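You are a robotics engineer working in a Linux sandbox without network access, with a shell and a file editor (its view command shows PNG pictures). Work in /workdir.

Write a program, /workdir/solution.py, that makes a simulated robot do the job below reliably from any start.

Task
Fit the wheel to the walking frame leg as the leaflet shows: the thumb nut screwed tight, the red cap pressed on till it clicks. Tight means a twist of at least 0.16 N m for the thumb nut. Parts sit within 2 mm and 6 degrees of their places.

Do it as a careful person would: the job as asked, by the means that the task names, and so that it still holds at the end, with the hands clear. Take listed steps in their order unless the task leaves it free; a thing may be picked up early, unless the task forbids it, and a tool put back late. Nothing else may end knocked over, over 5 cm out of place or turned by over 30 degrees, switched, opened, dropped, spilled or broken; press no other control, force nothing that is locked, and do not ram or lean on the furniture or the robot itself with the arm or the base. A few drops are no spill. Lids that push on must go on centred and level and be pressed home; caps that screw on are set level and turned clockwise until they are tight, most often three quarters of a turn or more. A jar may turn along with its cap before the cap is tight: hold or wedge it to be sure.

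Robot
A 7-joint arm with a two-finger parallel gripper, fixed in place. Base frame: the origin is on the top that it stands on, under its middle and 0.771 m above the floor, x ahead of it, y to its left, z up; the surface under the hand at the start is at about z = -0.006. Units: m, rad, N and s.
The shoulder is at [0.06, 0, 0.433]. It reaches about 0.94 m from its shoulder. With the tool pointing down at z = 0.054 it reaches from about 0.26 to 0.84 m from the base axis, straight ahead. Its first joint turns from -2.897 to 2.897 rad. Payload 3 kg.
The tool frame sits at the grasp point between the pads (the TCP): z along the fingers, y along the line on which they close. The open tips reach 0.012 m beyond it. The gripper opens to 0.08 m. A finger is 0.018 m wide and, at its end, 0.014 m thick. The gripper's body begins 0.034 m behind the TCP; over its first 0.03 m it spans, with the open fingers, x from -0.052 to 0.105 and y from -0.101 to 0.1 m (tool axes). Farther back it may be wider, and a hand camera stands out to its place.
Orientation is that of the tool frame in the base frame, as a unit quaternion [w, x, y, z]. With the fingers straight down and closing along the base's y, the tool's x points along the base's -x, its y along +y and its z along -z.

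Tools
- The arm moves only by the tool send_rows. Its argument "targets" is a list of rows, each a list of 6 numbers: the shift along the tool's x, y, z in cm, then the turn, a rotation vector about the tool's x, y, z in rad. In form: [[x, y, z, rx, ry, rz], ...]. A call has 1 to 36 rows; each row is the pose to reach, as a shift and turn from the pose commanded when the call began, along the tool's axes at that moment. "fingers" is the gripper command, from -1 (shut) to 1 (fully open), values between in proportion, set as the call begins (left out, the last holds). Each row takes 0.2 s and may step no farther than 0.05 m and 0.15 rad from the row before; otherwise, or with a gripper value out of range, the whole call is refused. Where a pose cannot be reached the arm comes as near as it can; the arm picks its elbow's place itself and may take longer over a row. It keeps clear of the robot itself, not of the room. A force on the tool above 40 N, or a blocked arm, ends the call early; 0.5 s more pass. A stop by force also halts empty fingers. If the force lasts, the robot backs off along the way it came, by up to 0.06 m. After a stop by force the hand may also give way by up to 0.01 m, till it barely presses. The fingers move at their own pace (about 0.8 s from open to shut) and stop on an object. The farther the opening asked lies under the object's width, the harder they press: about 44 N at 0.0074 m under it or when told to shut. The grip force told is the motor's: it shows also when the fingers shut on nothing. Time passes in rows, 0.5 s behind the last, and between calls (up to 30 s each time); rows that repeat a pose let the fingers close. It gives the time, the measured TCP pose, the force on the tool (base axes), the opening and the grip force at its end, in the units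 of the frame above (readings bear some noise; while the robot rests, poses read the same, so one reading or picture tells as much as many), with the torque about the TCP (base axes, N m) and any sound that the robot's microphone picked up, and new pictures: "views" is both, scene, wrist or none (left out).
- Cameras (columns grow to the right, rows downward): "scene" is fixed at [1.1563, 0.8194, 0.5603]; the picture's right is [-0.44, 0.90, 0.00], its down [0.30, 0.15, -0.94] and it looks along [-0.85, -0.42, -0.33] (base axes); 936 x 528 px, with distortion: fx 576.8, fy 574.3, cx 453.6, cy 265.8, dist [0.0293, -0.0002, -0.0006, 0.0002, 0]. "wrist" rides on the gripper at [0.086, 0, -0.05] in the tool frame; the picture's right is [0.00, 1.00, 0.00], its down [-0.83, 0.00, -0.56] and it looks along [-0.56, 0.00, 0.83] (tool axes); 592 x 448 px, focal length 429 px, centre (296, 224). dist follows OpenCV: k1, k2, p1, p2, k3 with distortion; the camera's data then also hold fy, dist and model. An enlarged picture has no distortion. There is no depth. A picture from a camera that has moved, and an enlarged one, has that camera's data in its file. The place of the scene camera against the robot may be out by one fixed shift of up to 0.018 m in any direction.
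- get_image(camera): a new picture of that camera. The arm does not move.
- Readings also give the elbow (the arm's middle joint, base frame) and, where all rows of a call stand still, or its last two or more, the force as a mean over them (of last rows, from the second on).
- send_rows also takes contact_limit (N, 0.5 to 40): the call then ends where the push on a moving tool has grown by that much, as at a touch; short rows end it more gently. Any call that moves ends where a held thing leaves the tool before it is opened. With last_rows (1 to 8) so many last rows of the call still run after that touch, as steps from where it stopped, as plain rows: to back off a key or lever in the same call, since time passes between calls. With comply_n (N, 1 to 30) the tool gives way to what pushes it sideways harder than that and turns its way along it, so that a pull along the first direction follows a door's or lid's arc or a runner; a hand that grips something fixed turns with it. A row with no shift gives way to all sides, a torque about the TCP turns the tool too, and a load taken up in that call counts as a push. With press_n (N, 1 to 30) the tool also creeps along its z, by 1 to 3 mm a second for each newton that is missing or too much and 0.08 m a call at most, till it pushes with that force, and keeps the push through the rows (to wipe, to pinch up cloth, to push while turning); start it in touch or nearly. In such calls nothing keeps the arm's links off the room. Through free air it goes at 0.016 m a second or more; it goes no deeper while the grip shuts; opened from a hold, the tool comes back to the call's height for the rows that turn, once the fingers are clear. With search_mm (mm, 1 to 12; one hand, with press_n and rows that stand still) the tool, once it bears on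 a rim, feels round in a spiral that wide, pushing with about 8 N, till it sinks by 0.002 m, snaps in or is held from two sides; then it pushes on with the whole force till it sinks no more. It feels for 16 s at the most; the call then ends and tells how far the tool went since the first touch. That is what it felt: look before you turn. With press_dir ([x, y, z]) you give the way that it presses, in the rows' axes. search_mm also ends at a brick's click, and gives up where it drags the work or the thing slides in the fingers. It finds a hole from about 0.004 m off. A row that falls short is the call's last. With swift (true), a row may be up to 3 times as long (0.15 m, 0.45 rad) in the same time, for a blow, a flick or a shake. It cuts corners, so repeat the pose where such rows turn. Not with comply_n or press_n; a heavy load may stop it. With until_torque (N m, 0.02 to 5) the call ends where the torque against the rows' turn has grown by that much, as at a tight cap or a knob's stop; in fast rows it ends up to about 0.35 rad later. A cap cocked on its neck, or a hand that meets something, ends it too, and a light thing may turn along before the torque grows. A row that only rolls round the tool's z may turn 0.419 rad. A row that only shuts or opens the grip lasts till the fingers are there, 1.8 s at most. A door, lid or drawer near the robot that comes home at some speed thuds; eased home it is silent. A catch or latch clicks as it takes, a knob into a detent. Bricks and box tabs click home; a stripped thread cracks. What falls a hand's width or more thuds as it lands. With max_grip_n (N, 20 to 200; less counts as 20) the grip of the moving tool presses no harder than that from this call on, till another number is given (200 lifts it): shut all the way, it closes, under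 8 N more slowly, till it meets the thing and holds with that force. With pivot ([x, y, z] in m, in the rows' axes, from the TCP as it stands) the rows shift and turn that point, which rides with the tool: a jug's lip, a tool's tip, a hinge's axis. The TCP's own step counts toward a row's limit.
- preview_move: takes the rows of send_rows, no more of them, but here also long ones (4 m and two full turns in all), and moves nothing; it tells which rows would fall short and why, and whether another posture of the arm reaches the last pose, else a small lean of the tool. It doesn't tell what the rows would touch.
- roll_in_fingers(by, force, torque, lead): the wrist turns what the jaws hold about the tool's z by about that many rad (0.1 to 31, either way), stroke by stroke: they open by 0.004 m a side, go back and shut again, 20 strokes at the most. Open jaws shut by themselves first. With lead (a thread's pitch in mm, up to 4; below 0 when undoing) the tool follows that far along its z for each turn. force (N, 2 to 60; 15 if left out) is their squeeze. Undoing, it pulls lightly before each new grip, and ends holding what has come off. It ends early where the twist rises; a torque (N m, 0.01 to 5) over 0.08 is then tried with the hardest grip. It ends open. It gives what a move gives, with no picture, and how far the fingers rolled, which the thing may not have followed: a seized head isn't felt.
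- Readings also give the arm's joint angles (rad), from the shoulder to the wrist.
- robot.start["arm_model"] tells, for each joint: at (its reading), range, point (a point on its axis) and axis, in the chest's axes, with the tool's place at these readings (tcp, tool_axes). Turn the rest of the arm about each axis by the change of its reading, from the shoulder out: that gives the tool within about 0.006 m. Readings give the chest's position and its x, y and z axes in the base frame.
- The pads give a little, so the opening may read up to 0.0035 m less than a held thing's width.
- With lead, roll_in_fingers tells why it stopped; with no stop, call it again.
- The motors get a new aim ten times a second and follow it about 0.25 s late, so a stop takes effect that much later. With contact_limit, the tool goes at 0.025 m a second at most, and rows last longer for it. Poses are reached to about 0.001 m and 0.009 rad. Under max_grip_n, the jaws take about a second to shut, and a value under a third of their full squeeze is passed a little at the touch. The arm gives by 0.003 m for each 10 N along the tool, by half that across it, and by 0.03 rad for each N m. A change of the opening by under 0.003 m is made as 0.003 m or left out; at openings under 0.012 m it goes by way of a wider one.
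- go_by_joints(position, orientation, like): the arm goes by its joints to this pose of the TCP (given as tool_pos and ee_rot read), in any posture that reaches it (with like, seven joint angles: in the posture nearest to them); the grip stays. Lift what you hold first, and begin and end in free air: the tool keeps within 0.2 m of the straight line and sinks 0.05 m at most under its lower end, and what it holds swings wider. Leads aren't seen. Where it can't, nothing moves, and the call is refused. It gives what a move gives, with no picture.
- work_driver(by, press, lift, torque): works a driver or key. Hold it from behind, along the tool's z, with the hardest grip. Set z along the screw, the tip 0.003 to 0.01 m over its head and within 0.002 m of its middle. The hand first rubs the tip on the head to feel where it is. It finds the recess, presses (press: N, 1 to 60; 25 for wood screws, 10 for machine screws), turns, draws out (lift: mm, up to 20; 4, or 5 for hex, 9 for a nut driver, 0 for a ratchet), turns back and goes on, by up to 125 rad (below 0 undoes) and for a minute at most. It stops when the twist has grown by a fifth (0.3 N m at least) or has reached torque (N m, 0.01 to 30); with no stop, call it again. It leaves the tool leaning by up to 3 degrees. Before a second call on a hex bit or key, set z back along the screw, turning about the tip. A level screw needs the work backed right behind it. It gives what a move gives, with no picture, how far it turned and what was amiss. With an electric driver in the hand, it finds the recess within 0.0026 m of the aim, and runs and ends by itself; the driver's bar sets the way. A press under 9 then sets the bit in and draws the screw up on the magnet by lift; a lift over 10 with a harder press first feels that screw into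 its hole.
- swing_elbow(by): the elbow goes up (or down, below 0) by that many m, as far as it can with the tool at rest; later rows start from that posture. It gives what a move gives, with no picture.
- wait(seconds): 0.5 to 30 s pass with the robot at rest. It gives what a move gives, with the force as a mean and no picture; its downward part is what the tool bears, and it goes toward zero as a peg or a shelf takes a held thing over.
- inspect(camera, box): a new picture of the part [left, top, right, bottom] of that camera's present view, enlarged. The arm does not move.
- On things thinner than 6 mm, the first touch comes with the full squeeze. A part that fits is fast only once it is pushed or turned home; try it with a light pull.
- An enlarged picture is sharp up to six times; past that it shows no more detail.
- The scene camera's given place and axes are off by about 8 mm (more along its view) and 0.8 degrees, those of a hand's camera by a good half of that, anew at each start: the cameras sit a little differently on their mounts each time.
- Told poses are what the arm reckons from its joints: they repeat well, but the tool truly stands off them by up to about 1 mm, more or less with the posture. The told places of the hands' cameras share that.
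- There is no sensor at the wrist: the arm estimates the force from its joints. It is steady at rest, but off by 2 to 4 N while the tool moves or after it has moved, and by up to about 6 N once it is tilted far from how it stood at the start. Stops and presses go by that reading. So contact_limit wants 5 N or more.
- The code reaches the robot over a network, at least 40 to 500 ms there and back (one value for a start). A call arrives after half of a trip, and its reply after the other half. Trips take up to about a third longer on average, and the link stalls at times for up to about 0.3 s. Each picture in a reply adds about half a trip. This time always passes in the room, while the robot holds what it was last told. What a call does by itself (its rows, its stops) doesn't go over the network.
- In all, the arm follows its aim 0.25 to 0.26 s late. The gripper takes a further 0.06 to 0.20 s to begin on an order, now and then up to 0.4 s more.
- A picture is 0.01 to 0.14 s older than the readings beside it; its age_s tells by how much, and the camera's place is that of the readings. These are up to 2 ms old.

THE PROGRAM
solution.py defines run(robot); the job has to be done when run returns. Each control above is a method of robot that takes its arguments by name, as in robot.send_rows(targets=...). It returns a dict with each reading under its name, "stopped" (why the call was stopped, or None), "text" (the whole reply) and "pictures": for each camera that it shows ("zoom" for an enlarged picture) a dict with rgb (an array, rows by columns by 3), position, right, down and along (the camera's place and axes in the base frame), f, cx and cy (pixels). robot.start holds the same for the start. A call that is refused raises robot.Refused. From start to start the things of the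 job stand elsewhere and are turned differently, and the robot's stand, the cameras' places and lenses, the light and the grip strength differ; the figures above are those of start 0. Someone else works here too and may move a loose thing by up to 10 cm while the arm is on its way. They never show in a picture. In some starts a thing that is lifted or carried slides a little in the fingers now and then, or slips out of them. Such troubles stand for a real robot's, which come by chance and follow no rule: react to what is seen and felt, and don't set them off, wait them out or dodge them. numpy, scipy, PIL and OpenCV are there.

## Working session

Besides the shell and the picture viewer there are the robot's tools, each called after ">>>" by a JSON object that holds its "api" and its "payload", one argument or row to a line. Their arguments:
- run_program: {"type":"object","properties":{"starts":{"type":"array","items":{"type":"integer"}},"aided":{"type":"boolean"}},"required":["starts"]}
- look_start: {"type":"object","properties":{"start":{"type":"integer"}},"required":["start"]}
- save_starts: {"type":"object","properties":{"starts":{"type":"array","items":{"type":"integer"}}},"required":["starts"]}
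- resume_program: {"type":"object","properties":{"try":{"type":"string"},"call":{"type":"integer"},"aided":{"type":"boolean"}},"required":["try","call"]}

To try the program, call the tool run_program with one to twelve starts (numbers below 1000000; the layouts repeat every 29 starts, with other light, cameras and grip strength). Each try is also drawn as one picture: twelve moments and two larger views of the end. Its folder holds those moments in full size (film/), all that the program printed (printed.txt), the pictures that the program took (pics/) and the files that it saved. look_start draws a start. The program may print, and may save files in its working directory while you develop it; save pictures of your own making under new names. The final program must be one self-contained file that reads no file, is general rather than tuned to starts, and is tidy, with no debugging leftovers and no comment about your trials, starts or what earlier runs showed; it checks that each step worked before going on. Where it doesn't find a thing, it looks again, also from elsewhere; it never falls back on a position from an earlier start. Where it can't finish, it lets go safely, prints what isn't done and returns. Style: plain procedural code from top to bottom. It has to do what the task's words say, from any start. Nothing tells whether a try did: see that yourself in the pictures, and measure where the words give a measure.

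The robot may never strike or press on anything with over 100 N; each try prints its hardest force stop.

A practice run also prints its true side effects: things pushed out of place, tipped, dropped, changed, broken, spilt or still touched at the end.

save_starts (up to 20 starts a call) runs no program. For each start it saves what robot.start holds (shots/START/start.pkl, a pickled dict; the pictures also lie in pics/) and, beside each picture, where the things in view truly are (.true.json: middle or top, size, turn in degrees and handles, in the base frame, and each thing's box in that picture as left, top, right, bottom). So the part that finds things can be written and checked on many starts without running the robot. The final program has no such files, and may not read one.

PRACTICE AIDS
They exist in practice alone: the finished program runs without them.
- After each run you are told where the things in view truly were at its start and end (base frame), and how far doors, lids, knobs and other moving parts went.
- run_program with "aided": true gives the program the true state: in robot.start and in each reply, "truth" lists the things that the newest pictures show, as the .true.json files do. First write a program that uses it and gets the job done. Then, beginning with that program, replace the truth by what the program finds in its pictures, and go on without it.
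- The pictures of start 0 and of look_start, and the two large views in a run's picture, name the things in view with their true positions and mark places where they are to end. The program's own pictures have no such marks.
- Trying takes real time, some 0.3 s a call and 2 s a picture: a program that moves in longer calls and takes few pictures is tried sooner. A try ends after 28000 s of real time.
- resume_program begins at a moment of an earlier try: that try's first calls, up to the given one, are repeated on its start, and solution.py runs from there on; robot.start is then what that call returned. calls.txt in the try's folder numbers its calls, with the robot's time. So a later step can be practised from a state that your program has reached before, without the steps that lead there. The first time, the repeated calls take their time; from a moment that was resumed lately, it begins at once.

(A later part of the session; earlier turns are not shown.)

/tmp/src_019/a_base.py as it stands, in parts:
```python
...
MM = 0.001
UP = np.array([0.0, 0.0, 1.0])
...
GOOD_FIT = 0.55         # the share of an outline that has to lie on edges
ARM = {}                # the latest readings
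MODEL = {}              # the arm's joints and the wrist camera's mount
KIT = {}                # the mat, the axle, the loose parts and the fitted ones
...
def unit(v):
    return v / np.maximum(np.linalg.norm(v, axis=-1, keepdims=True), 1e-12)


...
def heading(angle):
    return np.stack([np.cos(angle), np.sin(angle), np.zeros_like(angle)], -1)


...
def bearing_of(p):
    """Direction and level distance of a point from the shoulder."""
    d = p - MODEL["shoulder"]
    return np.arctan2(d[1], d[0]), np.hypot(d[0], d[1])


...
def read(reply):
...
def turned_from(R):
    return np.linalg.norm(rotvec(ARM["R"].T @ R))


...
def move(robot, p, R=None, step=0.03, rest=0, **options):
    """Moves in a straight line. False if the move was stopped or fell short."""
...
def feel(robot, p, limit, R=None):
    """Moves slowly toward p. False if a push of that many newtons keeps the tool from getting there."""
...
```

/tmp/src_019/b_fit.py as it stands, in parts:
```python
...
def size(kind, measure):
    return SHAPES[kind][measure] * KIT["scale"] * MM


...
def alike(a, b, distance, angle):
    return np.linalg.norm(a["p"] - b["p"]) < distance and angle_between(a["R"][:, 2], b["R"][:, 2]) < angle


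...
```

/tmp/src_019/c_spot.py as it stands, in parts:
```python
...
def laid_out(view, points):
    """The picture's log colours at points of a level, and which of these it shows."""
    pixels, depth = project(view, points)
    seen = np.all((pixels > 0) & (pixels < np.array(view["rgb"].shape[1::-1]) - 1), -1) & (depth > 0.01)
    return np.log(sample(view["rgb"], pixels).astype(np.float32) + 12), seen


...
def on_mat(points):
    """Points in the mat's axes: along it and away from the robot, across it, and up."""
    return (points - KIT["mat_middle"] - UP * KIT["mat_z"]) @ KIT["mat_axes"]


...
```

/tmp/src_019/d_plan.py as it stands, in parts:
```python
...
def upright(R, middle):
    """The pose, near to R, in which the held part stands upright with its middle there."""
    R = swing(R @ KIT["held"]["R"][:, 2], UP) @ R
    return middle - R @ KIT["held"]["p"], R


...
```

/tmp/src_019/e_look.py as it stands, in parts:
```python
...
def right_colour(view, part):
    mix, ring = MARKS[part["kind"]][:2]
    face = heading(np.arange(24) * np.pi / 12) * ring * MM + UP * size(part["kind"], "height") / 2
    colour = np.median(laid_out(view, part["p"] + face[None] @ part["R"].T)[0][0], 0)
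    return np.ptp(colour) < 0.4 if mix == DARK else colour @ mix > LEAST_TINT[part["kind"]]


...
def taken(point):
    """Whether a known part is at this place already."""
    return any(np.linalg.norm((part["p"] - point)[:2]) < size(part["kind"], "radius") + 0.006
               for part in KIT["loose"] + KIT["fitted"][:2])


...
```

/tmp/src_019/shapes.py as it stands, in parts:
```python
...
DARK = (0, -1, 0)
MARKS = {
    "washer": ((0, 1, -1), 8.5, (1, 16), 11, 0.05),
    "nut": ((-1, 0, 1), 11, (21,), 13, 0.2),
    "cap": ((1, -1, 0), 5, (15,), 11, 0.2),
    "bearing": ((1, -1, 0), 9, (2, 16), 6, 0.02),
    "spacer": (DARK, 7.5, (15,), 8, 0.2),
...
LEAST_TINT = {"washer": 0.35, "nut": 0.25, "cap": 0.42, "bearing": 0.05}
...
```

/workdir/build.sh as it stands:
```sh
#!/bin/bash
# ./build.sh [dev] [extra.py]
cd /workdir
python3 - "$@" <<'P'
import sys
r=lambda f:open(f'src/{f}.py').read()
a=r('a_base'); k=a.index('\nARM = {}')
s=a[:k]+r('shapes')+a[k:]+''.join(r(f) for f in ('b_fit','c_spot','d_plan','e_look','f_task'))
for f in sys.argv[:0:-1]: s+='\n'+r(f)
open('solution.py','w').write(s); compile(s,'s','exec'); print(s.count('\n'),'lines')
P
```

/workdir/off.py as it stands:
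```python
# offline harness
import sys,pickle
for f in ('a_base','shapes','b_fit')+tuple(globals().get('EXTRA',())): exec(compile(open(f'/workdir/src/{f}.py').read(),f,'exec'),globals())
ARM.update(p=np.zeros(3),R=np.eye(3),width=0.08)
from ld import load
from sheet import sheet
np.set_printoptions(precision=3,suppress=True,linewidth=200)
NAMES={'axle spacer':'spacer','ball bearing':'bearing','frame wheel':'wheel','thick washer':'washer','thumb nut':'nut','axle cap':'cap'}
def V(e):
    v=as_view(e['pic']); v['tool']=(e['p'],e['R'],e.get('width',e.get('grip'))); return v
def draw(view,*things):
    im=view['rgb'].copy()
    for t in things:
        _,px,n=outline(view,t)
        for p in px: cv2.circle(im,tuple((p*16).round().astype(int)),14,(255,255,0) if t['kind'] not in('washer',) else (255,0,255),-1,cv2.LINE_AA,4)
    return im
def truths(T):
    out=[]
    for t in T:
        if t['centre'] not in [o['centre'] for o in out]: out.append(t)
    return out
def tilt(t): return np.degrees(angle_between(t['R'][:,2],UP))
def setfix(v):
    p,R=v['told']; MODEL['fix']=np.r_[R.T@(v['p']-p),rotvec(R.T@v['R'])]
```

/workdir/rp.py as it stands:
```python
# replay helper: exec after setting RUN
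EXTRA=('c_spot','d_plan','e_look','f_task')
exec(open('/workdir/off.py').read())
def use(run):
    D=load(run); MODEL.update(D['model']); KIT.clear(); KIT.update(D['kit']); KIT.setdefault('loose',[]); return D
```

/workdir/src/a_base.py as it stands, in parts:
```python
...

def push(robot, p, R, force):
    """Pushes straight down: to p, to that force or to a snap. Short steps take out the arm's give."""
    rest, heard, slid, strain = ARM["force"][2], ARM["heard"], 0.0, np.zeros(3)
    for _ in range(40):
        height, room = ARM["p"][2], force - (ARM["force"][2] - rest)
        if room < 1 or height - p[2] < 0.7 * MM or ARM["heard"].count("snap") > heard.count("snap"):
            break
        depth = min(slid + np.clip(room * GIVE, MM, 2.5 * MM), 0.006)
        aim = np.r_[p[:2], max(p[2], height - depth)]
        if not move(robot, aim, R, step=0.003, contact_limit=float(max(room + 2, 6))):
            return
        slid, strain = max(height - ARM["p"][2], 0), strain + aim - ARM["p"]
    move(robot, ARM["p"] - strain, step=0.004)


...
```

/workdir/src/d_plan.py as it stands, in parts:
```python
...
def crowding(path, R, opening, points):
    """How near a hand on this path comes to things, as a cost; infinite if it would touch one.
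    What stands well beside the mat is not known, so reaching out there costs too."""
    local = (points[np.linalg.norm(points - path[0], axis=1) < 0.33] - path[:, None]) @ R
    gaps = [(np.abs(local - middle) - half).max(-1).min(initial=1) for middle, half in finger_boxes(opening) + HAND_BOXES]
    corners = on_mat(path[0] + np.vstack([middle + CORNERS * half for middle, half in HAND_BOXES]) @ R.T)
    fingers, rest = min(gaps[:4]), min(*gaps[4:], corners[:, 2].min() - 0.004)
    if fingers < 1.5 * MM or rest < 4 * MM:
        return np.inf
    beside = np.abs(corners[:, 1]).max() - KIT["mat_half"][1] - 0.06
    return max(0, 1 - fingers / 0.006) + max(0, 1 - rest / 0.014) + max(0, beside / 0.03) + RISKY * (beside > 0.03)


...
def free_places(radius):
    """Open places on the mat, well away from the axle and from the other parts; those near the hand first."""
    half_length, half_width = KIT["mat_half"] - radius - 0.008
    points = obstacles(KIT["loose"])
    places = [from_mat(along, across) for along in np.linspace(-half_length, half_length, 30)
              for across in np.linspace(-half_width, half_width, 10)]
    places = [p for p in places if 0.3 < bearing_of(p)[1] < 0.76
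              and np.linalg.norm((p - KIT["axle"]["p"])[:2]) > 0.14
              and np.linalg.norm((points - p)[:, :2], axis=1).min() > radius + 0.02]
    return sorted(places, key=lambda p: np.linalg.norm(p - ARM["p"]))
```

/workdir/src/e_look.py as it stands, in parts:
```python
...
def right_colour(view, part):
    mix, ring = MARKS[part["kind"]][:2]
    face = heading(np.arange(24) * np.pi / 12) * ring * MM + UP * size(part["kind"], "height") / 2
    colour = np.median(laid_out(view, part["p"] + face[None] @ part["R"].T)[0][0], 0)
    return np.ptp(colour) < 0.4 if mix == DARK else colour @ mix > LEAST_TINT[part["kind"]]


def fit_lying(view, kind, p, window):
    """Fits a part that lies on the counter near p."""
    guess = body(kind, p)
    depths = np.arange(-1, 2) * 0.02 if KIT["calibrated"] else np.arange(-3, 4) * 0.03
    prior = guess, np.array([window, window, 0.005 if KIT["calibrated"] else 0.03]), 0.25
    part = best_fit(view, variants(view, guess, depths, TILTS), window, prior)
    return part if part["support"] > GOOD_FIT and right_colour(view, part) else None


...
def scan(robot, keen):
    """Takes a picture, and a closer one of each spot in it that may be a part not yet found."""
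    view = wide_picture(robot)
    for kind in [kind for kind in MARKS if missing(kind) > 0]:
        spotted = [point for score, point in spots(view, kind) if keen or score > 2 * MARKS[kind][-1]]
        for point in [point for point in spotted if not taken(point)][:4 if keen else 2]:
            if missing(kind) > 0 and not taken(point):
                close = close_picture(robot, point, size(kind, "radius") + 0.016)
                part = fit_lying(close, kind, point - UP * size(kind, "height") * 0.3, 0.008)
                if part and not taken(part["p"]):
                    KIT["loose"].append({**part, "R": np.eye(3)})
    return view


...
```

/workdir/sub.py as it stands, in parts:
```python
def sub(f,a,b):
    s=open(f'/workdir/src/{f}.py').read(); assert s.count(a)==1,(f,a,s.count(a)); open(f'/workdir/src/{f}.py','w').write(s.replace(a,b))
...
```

```bash
cd /workdir && cat src/f_task.py src/dev.py; cat sub.py t_col.py
```

```text
# ----------------------------------------------------------------- handling

def other_than(part):
    return [other for other in KIT["loose"] if other is not part]


def lost(robot, place):
    """A part is not where it was: finds it again."""
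    KIT["held"] = None
    search(robot, [place * [1, 1, 0] + UP * KIT["mat_z"]])


def reach_for(robot, part, avoid):
    """Brings the open hand up to a part and looks at it there. Returns the part as seen and the grasp."""
    for _ in range(5):
        plan = plan_grasp(part, other_than(part) + KIT["fitted"], avoid)
        if plan is None:
            raise Trouble(f"the hand finds no room to take the {part['kind']}")
        set_jaws(robot, plan["opening"])
        near = np.linalg.norm(plan["ready"] - ARM["p"]) < 0.012 and turned_from(plan["R"]) < 0.3
        if not (move(robot, plan["ready"], plan["R"], rest=1) if near else travel(robot, plan["ready"], plan["R"])):
            avoid.append(plan["R"])
            continue
        view = close_picture(robot, part["p"], size(part["kind"], "radius") + 0.012)
        seen = fit_lying(view, part["kind"], part["p"], 0.012)
        KIT["loose"] = other_than(part) + ([seen] if seen else [])
        if seen is None:
            lost(robot, part["p"])
            avoid.append(plan["R"])
            break
        if alike(seen, part, 1.5 * MM, 0.05):
            plan.update(p=plan["p"] + seen["p"] - part["p"], ready=plan["ready"] + seen["p"] - part["p"])
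            settle(robot, plan["ready"], plan["R"], 1.2 * MM)
            return seen, plan
        part = seen
    return part, None


def pick(robot, part, avoid):
    """One try at taking a part. True if it hangs in the fingers and has been measured there."""
    kind = part["kind"]
    part, plan = reach_for(robot, part, avoid)
    if plan is None:
        return False
    if not feel(robot, plan["p"], 7, plan["R"]) and np.linalg.norm(plan["p"] - ARM["p"]) > 1.5 * MM:
        avoid.append(plan["R"])
        move(robot, plan["ready"])
        return False
    set_jaws(robot, 0)
    KIT["loose"] = other_than(part)
    KIT["held"] = body(kind, (part["p"] - ARM["p"]) @ ARM["R"], ARM["R"].T @ part["R"])
    move(robot, ARM["p"] + part["R"][:, 2] * 0.006, step=0.003)
    move(robot, plan["ready"] + UP * 0.004, step=0.015)
    if holding() and look_in_hand(robot):
        return True
    avoid.append(plan["R"])
    if holding():
        feel(robot, plan["p"] + UP * MM, 7)
        set_jaws(robot, plan["opening"])
        move(robot, plan["ready"])
    lost(robot, part["p"])
    return False


def put_down(robot):
    """Stands the held part on an open place of the mat."""
    kind, avoid = KIT["held"]["kind"], []
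    middles = [place + UP * size(kind, "height") / 2 for place in free_places(size(kind, "radius"))[:30]]
    for _ in range(3):
        plan = plan_upright(middles, obstacles(KIT["loose"] + KIT["fitted"]), avoid)
        if plan is None:
            break
        middle = plan["p"] + plan["R"] @ KIT["held"]["p"]
        arrived = travel(robot, plan["ready"], plan["R"])
        if not holding():
            return lost(robot, ARM["p"])
        if arrived:
            look_in_hand(robot)
            p, R = upright(ARM["R"], middle)
            if feel(robot, p + UP * 0.004, 5, R):
                move(robot, p - UP * 1.5 * MM, R, step=MM, contact_limit=5)
            KIT["loose"].append(body(kind, middle))
            set_jaws(robot, open_for(kind))
            KIT["held"] = None
            move(robot, ARM["p"] + UP * 0.045, step=0.015)
            return None
        avoid.append(plan["R"])
    raise Trouble(f"there is no free place for the {kind}")


def grasp_cost(part, fitted):
    plan = plan_grasp(part, [other for other in other_than(part) if other["kind"] != "wheel"] + fitted)
    return plan["cost"] if plan else np.inf


def clear_way_for_wheel(robot, seat):
    """Sees where the parts lie now, and moves those that the fitted wheel would keep the hand from."""
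    wheel, avoid = body("wheel", on_axle(seat)), []
    KIT["loose"] = []
    search(robot)
    for _ in range(12):
        covered = [part for part in KIT["loose"] if part["kind"] != "wheel"
                   and grasp_cost(part, [wheel]) > grasp_cost(part, []) + 0.6]
        if not covered:
            return
        if pick(robot, covered[0], avoid):
            put_down(robot)
            avoid = []
    raise Trouble("parts still lie where the wheel would cover them")


# ----------------------------------------------------------------- assembly

def hover(robot, avoid):
    """Brings the held part, upright, to just over the axle's tip. False if that did not work.
    The tip is measured anew on the way, unless the part is the wheel, which hides it."""
    kind = KIT["held"]["kind"]
    plan = plan_upright([KIT["axle"]["p"] - UP * 0.03], around_axle(), avoid)
    if plan is None:
        return False
    avoid.append(plan["R"])
    if not (travel(robot, on_axle(70), plan["R"]) if kind == "wheel" else look_at_axle(robot, plan["R"])):
        return False
    for _ in range(4):
        p, R = upright(ARM["R"], KIT["axle"]["p"] + UP * (size(kind, "height") / 2 + 0.005))
        if np.linalg.norm(p - ARM["p"]) < 1.5 * MM and turned_from(R) < 0.04:
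            settle(robot, p, R)
            return True
        move(robot, p, R, step=0.012, rest=1)
        if not (holding() and look_in_hand(robot)):
            break
    return False


def slide_on(robot, seat, early):
    """Slides the held part down the axle as far as the hand can follow. True if it is on.
    Where it catches on the tip, it is lifted and tried a little to the side."""
    kind, tip = KIT["held"]["kind"], KIT["axle"]["p"]
    end, R = upright(ARM["R"], on_axle(seat + early))
    end[2] += max(0, (end - tip) @ R[:, 2] - PALM + 0.005) / -R[2, 2]

    def depth():
        return tip[2] - (ARM["p"] + ARM["R"] @ KIT["held"]["p"])[2] + size(kind, "height") / 2

    entered = (12 if kind == "wheel" else 1) * MM
    sides = [(0, 0), (1.5, 0), (-1.5, 0), (0, 1.3), (0, -1.3), (0, 0)]
    for count, (x, y) in enumerate(sides, 1):
        p = end + hand(yaw_of(R)) @ [x * MM, y * MM, 0]
        settle(robot, np.r_[p[:2], ARM["p"][2]], R, 0.7 * MM)
        if not feel(robot, p, 6, R) and holding() and kind != "nut" and (depth() > entered or count == len(sides)):
            push(robot, p, R, 30)
        if not holding():
            return False
        if depth() > min(size(kind, "height") * 0.8, 0.005 if kind == "cap" else 1):
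            return True
        entered = min(entered, depth() + 1.2 * MM)
        move(robot, ARM["p"] + UP * (max(depth(), 0) + 0.004), R, step=0.005)
    return False


def withdraw(robot):
    """Draws the hand straight up, off the axle."""
    move(robot, ARM["p"] + UP * max(KIT["axle"]["p"][2] + 0.035 - ARM["p"][2], 0.01), step=0.015)


def put_on_axle(robot, kind, seat, early):
    """One try at threading the held part. It ends on the axle or, failing that, loose on the counter."""
    avoid = []
    for _ in range(3):
        if hover(robot, avoid) and slide_on(robot, seat, early):
            set_jaws(robot, open_for(kind))
            KIT.update(held=None, capped=kind == "cap")
            withdraw(robot)
            return True
        if not holding():
            lost(robot, ARM["p"])
            return False
    put_down(robot)
    return False


def press_home(robot, kind, seat, over, force):
    """Pushes a part down the axle with the fingertips. Far down, the hand leans so that its palm passes the tip."""
    top = seat + SHAPES[kind]["height"] / 2
    lean = 0.82 if top < -38 else 0.0
    opening = {"wheel": 0.026, "cap": 0.0}.get(kind, 2 * size("axle", "radius") + 0.004)
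    plan = plan_touch(on_axle(top), lean, opening)
    set_jaws(robot, opening)
    look_at_axle(robot, plan["R"])
    R = plan["R"]
    seated = on_axle(top) - R @ lowest_edge(lean)
    ready = seated + UP * (max(-top * KIT["scale"] * MM, over) + 0.01)
    move(robot, ready, R, step=0.015)
    if feel(robot, seated + UP * (over + 0.002), 8, R):
        push(robot, seated - UP * 0.003, R, force)
    move(robot, ready, R, step=0.015)


def screw_down(robot, seat):
    """Turns the nut clockwise. True if it meets the full torque, and a fresh grip meets it again at once."""
    set_jaws(robot, open_for("nut", 0.013))
    R = hand(bearing_of(KIT["axle"]["p"])[0] + np.pi - MODEL["range"][6].mean())
    look_at_axle(robot, R)
    p = on_axle(seat - 2) + UP * TIP
    move(robot, p + UP * 0.04, R, step=0.015)
    settle(robot, p + UP * 0.04, R)
    tight = resisted = False
    for _ in range(8):
        if tight or not feel(robot, p, 7):
            break
        read(robot.roll_in_fingers(by=20, lead=1.5, torque=0.3))
        rolled = float(ARM["text"].partition("fingers rolled:")[2].split()[0])
        before, resisted = resisted, "torque asked for" in ARM["text"]
        tight = before and resisted and abs(rolled) < 0.3
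        if ARM["stopped"] and not resisted:
            break
    withdraw(robot)
    return tight


def drive_home(robot, kind, seat):
    """Sees a threaded part to its seat. False if it turns out not to be on the axle."""
    tight = False
    for attempt in range(5):
        over = height_on_axle(robot, kind, seat)
        if over is None:
            return False
        fast = {"nut": tight, "cap": "snap" in ARM["heard"]}.get(kind, over < MM or attempt > 1)
        if fast and over < (2.5 if kind == "cap" else 1.8) * MM:
            KIT["fitted"].append(body(kind, on_axle(seat) + UP * over))
            return True
        if kind == "nut":
            tight = screw_down(robot, seat)
        else:
            press_home(robot, kind, seat, over, 34 if attempt else 30)
    raise Trouble(f"the {kind} is on the axle but not home")


def poor_hold():
    """Whether the part hangs by its very top, or too askew to be measured and pushed well."""
    kind, middle, axis = KIT["held"]["kind"], KIT["held"]["p"], KIT["held"]["R"][:, 2]
    hold = TIP - middle[2] + size(kind, "height") / 2
    return kind != "wheel" and (hold < min(4.5 * MM, size(kind, "height") / 2) or angle_between(axis, -UP) > 0.22)


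def next_part(robot, kind):
    """The loose part of this kind that lies nearest to the axle."""
    if missing(kind) > 0:
        search(robot)
    parts = [part for part in KIT["loose"] if part["kind"] == kind]
    if not parts:
        raise Trouble(f"the {kind} was not found")
    return min(parts, key=lambda part: np.linalg.norm(part["p"] - KIT["axle"]["p"]))


def fit_part(robot, kind, seat, early):
    avoid, regrasped = [], False
    for _ in range(10):
        if kind == "wheel":
            clear_way_for_wheel(robot, seat)
        if not pick(robot, next_part(robot, kind), avoid):
            continue
        ARM["heard"] = ""
        if not regrasped and poor_hold():
            put_down(robot)
            regrasped = True
        elif put_on_axle(robot, kind, seat, early):
            if drive_home(robot, kind, seat):
                return
            lost(robot, KIT["axle"]["p"])
        avoid = []
    raise Trouble(f"the {kind} did not get onto the axle")


def let_go(robot):
    """Puts down whatever is held and lifts the open hand clear."""
    try:
        if holding():
            put_down(robot)
    except Trouble:
        feel(robot, ARM["p"] * [1, 1, 0] + UP * KIT["mat_z"], 5)
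    set_jaws(robot, max(ARM["width"] + 0.01, 0.03))
    move(robot, ARM["p"] + UP * max(KIT["mat_z"] + 0.22 - ARM["p"][2], 0.01), step=0.02)


def run(robot):
    wake(robot)
    KIT.clear()
    KIT.update(scale=1.0, mat_z=0.0, calibrated=False, capped=False, held=None, loose=[], fitted=[],
               to_fit=[kind for kind, _, _ in STEPS])
    try:
        measure_kit(robot)
        for kind, seat, early in STEPS:
            fit_part(robot, kind, seat, early)
            KIT["to_fit"].remove(kind)
        print("Done: the wheel is fitted, the nut is tight and the cap has clicked on.")
    except (Trouble, robot.Refused) as trouble:
        print(f"Not done: {trouble}. Still to fit: {', '.join(KIT['to_fit'])}.")
    let_go(robot)


# ---- development logger
import pickle as _pk, time as _tm, os as _os, traceback as _tb, sys as _sys
np.set_printoptions(precision=4, suppress=True, linewidth=200)
_OUT = open('out.txt', 'w'); _LOG = []; _TAG = ['']; _TRUTH = {}
_NAMES = {'axle spacer':'spacer','ball bearing':'bearing','frame wheel':'wheel','thick washer':'washer','thumb nut':'nut','axle cap':'cap'}
def say(*a): print(*a, file=_OUT, flush=True)
def _who(k=2, n=4):
    fr = _sys._getframe(k); st = []
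    while fr and fr.f_code.co_name != 'run' and len(st) < 12:
        if fr.f_code.co_name not in ('g', '<genexpr>', '<listcomp>'): st.append(fr.f_code.co_name)
        fr = fr.f_back
    return '<'.join(st[:n])
def _true(kind, p):
    T = _TRUTH.get('now') or []
    if kind == 'axle':
        c = []
        for t in T:
            if t['name'] == 'walking frame leg':
                u = heading(np.radians(t['yaw'])); a = np.array(t['centre']) + u * (t['size'][0] / 2 - t['size'][1] / 2); a[2] = t['foot_top_z'][1]; c.append((a, t))
    else:
        c = [(np.array(t['centre']), t) for t in T if _NAMES.get(t['name']) == kind]
    if not c: return ''
    a, t = min(c, key=lambda e: np.linalg.norm(e[0] - p))
    return f"err {np.round((p - a) * 1000, 1).tolist()} truetilt {t['tilt']}"
class Spy:
    def __init__(s, r): s.r = r; s.start = r.start; s.Refused = r.Refused; s.n = 0; s.t0 = _tm.time()
    def __getattr__(s, name):
        def f(**kw):
            s.n += 1
            r = getattr(s.r, name)(**kw)
            who = _who()
            if 'truth' in r and r.get('pictures'): _TRUTH['now'] = r['truth']
            if 'tool_pos' in r:
                skip = ('clock','tool_pos','ee_rot','contact_force','moment','grip_width','gripper_force','joint angles','elbow','chest','joints allow','mean force')
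                extra = [l[:110] for l in r['text'].split('\n') if not l.startswith(skip)]
                o = {k: (round(v, 3) if isinstance(v, float) else v) for k, v in kw.items() if k not in ('targets', 'position', 'orientation', 'like')}
                say(f"  #{s.n} {name[:6]} {who} t={r['clock']} real={_tm.time()-s.t0:.0f}", r['tool_pos'], 'F', r['contact_force'], 'Mz', r['moment'][2], 'q', np.round(r['joint angles'], 2).tolist(), 'w', r['grip_width'], o, ' / '.join(extra))
            for cam, pic in r.get('pictures', {}).items():
                ok, enc = cv2.imencode('.jpg' if _JPG else '.png', pic['rgb'], [cv2.IMWRITE_JPEG_QUALITY, 97, cv2.IMWRITE_JPEG_SAMPLING_FACTOR, cv2.IMWRITE_JPEG_SAMPLING_FACTOR_444] if _JPG else [])
                _LOG.append(dict(n=s.n, tag=_TAG[0] or _who(3), cam=kw.get('camera'), pic={**pic, 'rgb': enc}, p=ARM['p'].copy(), R=ARM['R'].copy(), width=ARM['width'], truth=r.get('truth'), fix=MODEL['fix'].copy(), fits=[]))
                say(f"  #{s.n} picture {len(_LOG)-1} {who}")
            return r
        return f
_JPG = True
_best_fit = best_fit
def best_fit(view, guesses, window, prior):
    t0 = _tm.process_time()
    fit = _best_fit(view, guesses, window, prior)
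    if _LOG: _LOG[-1]['fits'].append(dict(fit=dict(fit), guesses=guesses, window=window, prior=prior, scale=KIT['scale']))
    say(f"FIT pic {len(_LOG)-1} {_who(2, 3)} {fit['kind']} sup {fit['support']:.2f} p {fit['p']} tilt {np.degrees(angle_between(fit['R'][:, 2], UP)):.1f} d {np.round((fit['p'] - prior[0]['p']) * 1000, 1).tolist()} {_true(fit['kind'], fit['p'])} cpu {_tm.process_time()-t0:.1f}")
    return fit
def _show(v):
    if isinstance(v, dict) and 'kind' in v: return f"<{v['kind']} {v['p']}>"
    if isinstance(v, dict) and 'cost' in v: return f"<plan cost {v['cost']:.2f} p {v['p']} yaw {np.degrees(yaw_of(v['R'])):.0f} lean {np.degrees(np.arcsin(v['R'][2, 0])):.0f}>"
    if isinstance(v, tuple): return ' '.join(_show(x) for x in v)
    if isinstance(v, (str, bool, type(None), np.bool_)): return str(v)
    if isinstance(v, (int, float)): return f'{v:.4g}'
    return '.'
def _trace(name):
    f = globals()[name]
    def g(*a, **k):
        say(f">> {name}", *[_show(x) for x in a[1:]])
        r = f(*a, **k)
        say(f"<< {name} = {_show(r)}")
        if name == 'look_in_hand' and r: say('   held', KIT['held']['p'] * 1000, 'axis', KIT['held']['R'][:, 2])
        if name in ('measure_kit',): say('   fix', MODEL['fix'] * 1000, 'scale', KIT['scale'])
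        if name == 'measure_kit':
            _TRUTH['now'] = _TRUTH.get('start')
            for t in KIT['loose'] + [KIT['axle']]: say('   part', t['kind'], t['p'], _true(t['kind'], t['p']))
            say('   mat', KIT['mat_middle'], KIT['mat_half'], KIT['mat_z'])
        return r
    globals()[name] = g
for _n in TRACED if 'TRACED' in globals() else ('survey', 'search', 'find_axle', 'see_all_round', 'calibrate', 'measure_kit', 'height_on_axle', 'look_in_hand', 'lost', 'reach_for', 'pick', 'put_down', 'clear_way_for_wheel', 'hover', 'slide_on', 'put_on_axle', 'press_home', 'carried_twist', 'screw_down', 'drive_home', 'fit_part', 'let_go'):
    if _n in globals(): _trace(_n)
_PLANS = []
_plan_grasp = plan_grasp
def plan_grasp(part, others, avoid=()):
    lite = lambda t: {k: v for k, v in t.items() if k != 'view'}
    r = _plan_grasp(part, others, avoid)
    _PLANS.append(dict(part=lite(part), others=[lite(o) for o in others], avoid=list(avoid), arm=dict(ARM), result=r, pic=len(_LOG), who=_who()))
    return r
_run = run
def run(robot):
    try:
        _TRUTH['start'] = robot.start.get('truth')
        _run(Spy(robot))
    except BaseException:
        say(_tb.format_exc()); raise
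    finally:
        _pk.dump(dict(log=_LOG, plans=_PLANS, model=MODEL, kit={k: v for k, v in KIT.items() if k not in ('loose',)}, truth=robot.start.get('truth')), open('log.pkl', 'wb'))
def sub(f,a,b):
    s=open(f'/workdir/src/{f}.py').read(); assert s.count(a)==1,(f,a,s.count(a)); open(f'/workdir/src/{f}.py','w').write(s.replace(a,b))
def cut(f,a,b,new):
    s=open(f'/workdir/src/{f}.py').read(); i=s.index(a); j=s.index(b,i) if b else len(s); open(f'/workdir/src/{f}.py','w').write(s[:i]+new+s[j:])
exec(open('/workdir/rp.py').read())
import glob,os,collections
S=collections.defaultdict(list)
for r in sorted(glob.glob('/workdir/runs/01[345]*')):
    D=use(os.path.basename(r))
    for e in D['log']:
        if not e['fits'] or not ('scan' in e['tag'] or 'reach' in e['tag']): continue
        f=e['fits'][-1]; fit=f['fit']
        if fit['support']<GOOD_FIT: continue
        c=[(np.linalg.norm((t['centre']-fit['p'])[:2]),NAMES[t['name']]) for t in e['truth'] if t['name'] in NAMES]
        if not c: continue
        true=min(c)[1]
        MODEL['fix']=e['fix']; v=V(e); KIT['scale']=f['scale']
        for k,(mix,ring,*_) in MARKS.items():
            if k=='axle' or (k=='wheel')!=(true=='wheel'): continue
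            P=fit['p']+(heading(np.arange(24)*np.pi/12)*ring*MM*SHAPES[fit['kind']]['radius']/SHAPES[k]['radius']+UP*size(fit['kind'],'height')/2)@fit['R'].T
            S[k,true].append(np.median(laid_out(v,P[None])[0]@mix))
for k in sorted(S): print(k,len(S[k]),np.percentile(S[k],[0,50,100]).round(2))
```

```bash
cd /workdir && sed -i "s#runs/01\[345\]\*#runs/01[34569]*#" t_col.py && timeout 550 python3 t_col.py; ls runs | tail -20
```

```text
('bearing', 'bearing') 258 [0.18 0.67 1.47]
('bearing', 'cap') 128 [0.04 0.93 1.22]
('bearing', 'nut') 120 [-0.72 -0.43 -0.07]
('bearing', 'spacer') 109 [-0.1   0.03  0.16]
('bearing', 'washer') 103 [0.06 0.22 0.42]
('cap', 'bearing') 258 [-0.27  0.    0.16]
('cap', 'cap') 128 [0.05 0.91 1.22]
('cap', 'nut') 120 [-0.72 -0.44 -0.07]
('cap', 'spacer') 109 [-0.15  0.01  0.16]
('cap', 'washer') 103 [0.06 0.22 0.43]
('nut', 'bearing') 258 [-1.71 -0.77 -0.01]
('nut', 'cap') 128 [-2.32 -1.   -0.02]
('nut', 'nut') 120 [0.39 0.81 1.26]
('nut', 'spacer') 109 [-0.3  -0.08  0.17]
('nut', 'washer') 103 [-2.58 -1.21 -0.84]
('spacer', 'bearing') 258 [-5.18 -4.68 -3.94]
('spacer', 'cap') 128 [-5.44 -4.37 -3.97]
('spacer', 'nut') 120 [-5.19 -4.91 -4.5 ]
('spacer', 'spacer') 109 [-4.98 -4.48 -4.09]
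('spacer', 'washer') 103 [-5.27 -4.96 -4.39]
('washer', 'bearing') 258 [-0.25  0.1   0.79]
('washer', 'cap') 128 [-0.26  0.07  1.14]
('washer', 'nut') 120 [-0.64 -0.36 -0.19]
('washer', 'spacer') 109 [-0.08  0.05  0.16]
('washer', 'washer') 103 [0.63 0.96 2.26]
('wheel', 'wheel') 115 [-5.33 -4.58 -4.3 ]
015_start9
016_start12
016_start15
016_start16
016_start17
016_start18
016_start19
016_start29
016_start30
017_start12
018_start12
018_start15
019_start12
019_start18
019_start31
019_start32
019_start33
019_start34
019_start35
019_start36
```

```bash
cd /workdir && cat rp.py && grep -n "washer" runs/019_start33/out.txt | grep FIT | cut -c1-220 | head -40
```

```text
# replay helper: exec after setting RUN
EXTRA=('c_spot','d_plan','e_look','f_task')
exec(open('/workdir/off.py').read())
def use(run):
    D=load(run); MODEL.update(D['model']); KIT.clear(); KIT.update(D['kit']); KIT.setdefault('loose',[]); return D
7:FIT pic 1 fit_lying<scan<survey washer sup 0.79 p [ 0.5711 -0.1257  0.0181] tilt 0.6 d [-1.6, 1.1, 8.3] err [-4.9, 0.3, 13.1] truetilt 0 cpu 0.3
45:FIT pic 13 fit_lying<see_all_round<measure_kit washer sup 0.72 p [ 0.5781 -0.1309  0.0091] tilt 0.5 d [7.0, -5.2, -9.1] err [2.1, -4.9, 4.1] truetilt 0 cpu 0.4
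51:FIT pic 14 fit_lying<see_all_round<measure_kit washer sup 0.83 p [ 0.5822 -0.1292  0.0113] tilt 0.2 d [4.1, 1.7, 2.2] err [6.2, -3.2, 6.3] truetilt 0 cpu 0.4
58:FIT pic 15 fit_lying<see_all_round<measure_kit washer sup 0.82 p [ 0.5735 -0.128   0.0107] tilt 2.0 d [-8.8, 1.2, -0.6] err [-2.5, -2.0, 5.7] truetilt 0 cpu 0.4
63:FIT pic 16 fit_lying<see_all_round<measure_kit washer sup 0.83 p [ 0.5727 -0.125   0.0102] tilt 0.3 d [-0.7, 3.0, -0.5] err [-3.3, 1.0, 5.2] truetilt 0 cpu 0.4
69:FIT pic 17 fit_lying<see_all_round<measure_kit washer sup 0.80 p [ 0.575  -0.1213  0.0072] tilt 1.0 d [2.2, 3.7, -3.0] err [-1.0, 4.7, 2.2] truetilt 0 cpu 0.4
75:FIT pic 18 fit_lying<see_all_round<measure_kit washer sup 0.81 p [ 0.5755 -0.1228  0.0073] tilt 0.2 d [2.8, 2.2, -2.8] err [-0.5, 3.2, 2.3] truetilt 0 cpu 0.4
314:FIT pic 48 fit_lying<scan<search washer sup 0.83 p [ 0.5764 -0.1253  0.0069] tilt 0.2 d [-0.2, 0.5, 1.8] err [0.4, 0.7, 1.9] truetilt 0 cpu 0.2
466:FIT pic 68 fit_lying<reach_for<pick washer sup 0.88 p [ 0.577  -0.126   0.0045] tilt 0.4 d [0.6, -0.7, -2.4] err [1.0, -0.0, -0.5] truetilt 0 cpu 0.2
469:FIT pic 69 fit_lying<reach_for<pick washer sup 0.88 p [ 0.5768 -0.1266  0.0047] tilt 0.2 d [-0.2, -0.5, 0.2] err [0.8, -0.6, -0.3] truetilt 0 cpu 0.2
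478:FIT pic 70 look_in_hand<pick<fit_part washer sup 0.80 p [ 0.5766 -0.1262  0.0534] tilt 0.4 d [-0.1, 0.3, -0.2] err [0.6, 0.8, -0.6] truetilt 0 cpu 0.1
490:FIT pic 72 look_in_hand<hover<put_on_axle washer sup 0.81 p [ 0.495  -0.0069  0.1145] tilt 0.3 d [-0.6, -0.9, 0.2] err [0.0, 0.1, -0.5] truetilt 0 cpu 0.1
510:FIT pic 74 height_on_axle<drive_home<fit_part washer sup 0.82 p [ 0.4958 -0.0058  0.0785] tilt 0.5 d [-0.2, -0.0, -14.0] err [0.8, 0.2, 0.5] truetilt 0 cpu 0.1
```

```bash
cd /workdir && cat > t_col2.py <<'E'
exec(open('/workdir/rp.py').read())
import glob,os,collections,sys
S=collections.defaultdict(list)
for r in sorted(glob.glob('/workdir/runs/'+sys.argv[1])):
    if not os.path.exists(r+'/log.pkl'): continue
    D=use(os.path.basename(r))
    for i,e in enumerate(D['log']):
        if not e['fits'] or not ('scan' in e['tag'] or 'reach' in e['tag'] or 'see_all' in e['tag']): continue
        f=e['fits'][-1]; fit=f['fit']
        if fit['support']<GOOD_FIT or not e['truth']: continue
        c=[(np.linalg.norm((t['centre']-fit['p'])[:2]),NAMES[t['name']]) for t in e['truth'] if t['name'] in NAMES]
        true=min(c)[1] if c and min(c)[0]<0.02 else 'none'
        MODEL['fix']=e['fix']; v=V(e); KIT['scale']=f['scale']
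        mix,ring=MARKS[fit['kind']][:2]
        face = heading(np.arange(24) * np.pi / 12) * ring * MM + UP * size(fit["kind"], "height") / 2
        colour = np.median(laid_out(v, fit["p"] + face[None] @ fit["R"].T)[0][0], 0)
        val=np.ptp(colour) if mix==DARK else colour@mix
        S[fit['kind'],true].append((round(float(val),2),os.path.basename(r),i,round(float(fit['support']),2)))
for k in sorted(S):
    s=sorted(S[k]); print(k,len(s),'\n   low',s[:5],'\n   high',s[-3:])
E
timeout 550 python3 t_col2.py '01[34569]*'
```

```text
('bearing', 'bearing') 244 
   low [(0.27, '015_start14', 7, 0.87), (0.29, '015_start2', 43, 0.84), (0.3, '015_start13', 45, 0.78), (0.31, '015_start13', 62, 0.78), (0.31, '019_start31', 8, 0.83)] 
   high [(1.37, '013_start3', 63, 0.79), (1.42, '013_start3', 64, 0.77), (1.47, '019_start35', 32, 0.79)]
('cap', 'bearing') 14 
   low [(-0.28, '019_start12', 58, 0.83), (-0.27, '019_start12', 61, 0.82), (-0.26, '016_start12', 37, 0.83), (-0.25, '019_start12', 40, 0.83), (-0.19, '016_start17', 41, 0.81)] 
   high [(-0.1, '016_start15', 37, 0.8), (-0.08, '019_start34', 37, 0.82), (-0.07, '016_start30', 37, 0.81)]
('cap', 'cap') 134 
   low [(0.04, '015_start2', 47, 0.8), (0.59, '019_start36', 82, 0.85), (0.62, '014_start11', 79, 0.88), (0.63, '019_start36', 81, 0.82), (0.65, '016_start17', 3, 0.84)] 
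   high [(1.17, '016_start16', 67, 0.88), (1.18, '019_start32', 47, 0.86), (1.22, '016_start15', 81, 0.89)]
('nut', 'nut') 120 
   low [(0.39, '019_start34', 42, 0.83), (0.43, '019_start32', 78, 0.75), (0.47, '019_start34', 3, 0.8), (0.48, '016_start29', 47, 0.82), (0.49, '013_start0', 2, 0.78)] 
   high [(1.17, '014_start7', 65, 0.74), (1.19, '013_start1', 55, 0.8), (1.26, '014_start7', 68, 0.84)]
('spacer', 'spacer') 109 
   low [(0.01, '014_start11', 21, 0.87), (0.01, '014_start6', 32, 0.81), (0.01, '014_start7', 19, 0.82), (0.01, '015_start6', 6, 0.76), (0.01, '015_start6', 26, 0.81)] 
   high [(0.29, '019_start32', 6, 0.77), (0.3, '019_start32', 19, 0.88), (0.3, '019_start32', 20, 0.88)]
('washer', 'washer') 199 
   low [(0.05, '019_start31', 19, 0.83), (0.07, '016_start18', 22, 0.73), (0.08, '019_start18', 19, 0.72), (0.08, '019_start33', 18, 0.81), (0.1, '019_start35', 18, 0.78)] 
   high [(2.22, '016_start15', 1, 0.71), (2.26, '019_start32', 42, 0.69), (2.3, '019_start32', 1, 0.66)]
('wheel', 'wheel') 115 
   low [(0.0, '014_start8', 9, 0.85), (0.02, '014_start11', 11, 0.83), (0.02, '015_start9', 49, 0.87), (0.02, '016_start16', 9, 0.86), (0.02, '019_start12', 9, 0.88)] 
   high [(0.37, '019_start35', 51, 0.87), (0.39, '019_start32', 52, 0.81), (0.39, '019_start35', 65, 0.88)]
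```

```bash
cd /workdir && cat > /tmp/ed.py <<'E'
exec(open('/workdir/sub.py').read())
# colour check only where the part's kind is in question
sub('e_look','''    return np.ptp(colour) < 0.4 if mix == DARK else colour @ mix > LEAST_TINT[part["kind"]]''',
'''    if mix == DARK:
        return part["kind"] == "wheel" or np.ptp(colour) < 0.45
    return colour @ mix > LEAST_TINT[part["kind"]]''')
sub('e_look','''    return part if part["support"] > GOOD_FIT and right_colour(view, part) else None''','''    return part if part["support"] > GOOD_FIT else None''')
sub('e_look','''                if part and not taken(part["p"]):''','''                if part and right_colour(close, part) and not taken(part["p"]):''')
# one-sided cost
sub('d_plan','''    What stands well beside the mat is not known, so reaching out there costs too."""''','''    What stands well behind the mat, on the leg's side, is not known, so reaching out there costs too."""''')
sub('d_plan','''    beside = np.abs(corners[:, 1]).max() - KIT["mat_half"][1] - 0.06''','''    beside = (corners[:, 1] * np.sign(on_mat(KIT["axle"]["p"])[1])).max() - KIT["mat_half"][1] - 0.06''')
sub('f_task','''    for _ in range(5):
        plan = plan_grasp''','''    for attempt in range(5):
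        plan = plan_grasp''')
sub('f_task','''        if alike(seen, part, 1.5 * MM, 0.05):''','''        if alike(seen, part, (1.5 + 0.7 * attempt) * MM, 0.05 + 0.02 * attempt):''')
sub('f_task','''    for _ in range(4):
        p, R = upright(ARM["R"], KIT["axle"]["p"] + UP * (size(kind, "height") / 2 + 0.005))
        if np.linalg.norm(p - ARM["p"]) < 1.5 * MM and turned_from(R) < 0.04:''','''    for attempt in range(5):
        p, R = upright(ARM["R"], KIT["axle"]["p"] + UP * (size(kind, "height") / 2 + 0.005))
        if np.linalg.norm(p - ARM["p"]) < 1.5 * MM and turned_from(R) < 0.03 + 0.012 * attempt:''')
sub('f_task','''    for attempt in range(5):
        over = height_on_axle''','''    for attempt in range(8):
        over = height_on_axle''')
sub('d_plan','''if 0.3 < bearing_of(p)[1] < 0.76''','''if 0.27 < bearing_of(p)[1] < 0.76''')
sub('d_plan','''[:2]) > 0.14''','''[:2]) > 0.125''')
sub('a_base','''def push(robot, p, R, force):''','''def ease(robot, p, limit, R):
    """Feels its way toward p, and crawls the last of it. False if it is stopped well short."""
    if feel(robot, p + 0.005 * unit(ARM["p"] - p), limit, R):
        move(robot, p, R, step=MM, contact_limit=limit)
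    return np.linalg.norm(p - ARM["p"]) < 1.5 * MM


def push(robot, p, R, force):''')
sub('f_task','''    if not feel(robot, plan["p"], 7, plan["R"]) and np.linalg.norm(plan["p"] - ARM["p"]) > 1.5 * MM:''','''    if not ease(robot, plan["p"], 7, plan["R"]):''')
sub('f_task','''            if feel(robot, p + UP * 0.004, 5, R):
                move(robot, p - UP * 1.5 * MM, R, step=MM, contact_limit=5)
''','''            ease(robot, p - UP * 1.5 * MM, 5, R)
''')
E
python3 /tmp/ed.py && ./build.sh dev && python3 tab.py | head -40
```

```text
1468 lines
```

```bash
cd /workdir && cat > /tmp/t.py <<'E'
exec(open('/workdir/rp.py').read())
import glob,os
for r in sorted(glob.glob('/workdir/runs/01[569]*')):
    if not os.path.exists(r+'/log.pkl'): continue
    D=use(os.path.basename(r))
    print(os.path.basename(r), on_mat(KIT['axle']['p']).round(3), KIT['mat_half'].round(3), (KIT['leg_axes'][:,0]@KIT['mat_axes'][:,0]).round(2), KIT['mat_middle'].round(3))
E
timeout 550 python3 /tmp/t.py
```

```text
015_start12 [-0.005  0.042  0.112] [0.325 0.11 ] 1.0 [0.266 0.433 0.   ]
015_start13 [-0.001  0.033  0.105] [0.306 0.102] 1.0 [0.442 0.006 0.   ]
015_start14 [-0.003  0.033  0.105] [0.308 0.102] 1.0 [ 0.506 -0.007  0.   ]
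015_start15 [-0.002  0.035  0.111] [0.325 0.108] 1.0 [0.303 0.38  0.   ]
015_start16 [-0.     0.032  0.107] [0.312 0.104] 1.0 [0.12  0.605 0.   ]
015_start2 [0.001 0.035 0.11 ] [0.32  0.106] 1.0 [0.097 0.525 0.   ]
015_start6 [-0.002  0.033  0.107] [0.311 0.104] 1.0 [0.423 0.119 0.   ]
015_start9 [0.003 0.032 0.107] [0.314 0.104] 1.0 [0.125 0.508 0.   ]
016_start12 [-0.003  0.035  0.111] [0.322 0.108] 1.0 [0.258 0.433 0.   ]
016_start15 [-0.     0.034  0.111] [0.325 0.108] 1.0 [0.303 0.381 0.   ]
016_start16 [-0.003  0.033  0.107] [0.312 0.104] 1.0 [0.12  0.604 0.   ]
016_start17 [-0.005  0.033  0.11 ] [0.32  0.107] 1.0 [ 0.525 -0.015  0.   ]
016_start18 [-0.     0.034  0.112] [0.326 0.108] 1.0 [0.066 0.523 0.   ]
016_start19 [-0.006  0.034  0.11 ] [0.32  0.107] 1.0 [0.269 0.37  0.   ]
016_start29 [-0.003  0.034  0.107] [0.311 0.105] 1.0 [0.298 0.409 0.   ]
016_start30 [-0.006  0.033  0.11 ] [0.319 0.106] 1.0 [ 0.524 -0.014  0.   ]
019_start12 [-0.003  0.036  0.111] [0.322 0.108] 1.0 [0.258 0.432 0.   ]
019_start18 [0.001 0.034 0.112] [0.326 0.109] 1.0 [0.066 0.522 0.   ]
019_start31 [-0.001  0.034  0.11 ] [0.321 0.107] 1.0 [0.096 0.526 0.   ]
019_start32 [-0.005  0.032  0.106] [0.308 0.102] 1.0 [0.251 0.444 0.   ]
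019_start33 [-0.001  0.033  0.112] [0.327 0.109] 1.0 [ 0.492 -0.039  0.   ]
019_start34 [-0.007  0.034  0.111] [0.322 0.107] 1.0 [ 0.104 -0.523  0.   ]
019_start35 [-0.003  0.033  0.107] [0.312 0.104] 1.0 [0.422 0.118 0.   ]
019_start36 [-0.001  0.034  0.11 ] [0.321 0.107] 1.0 [0.343 0.292 0.   ]
```

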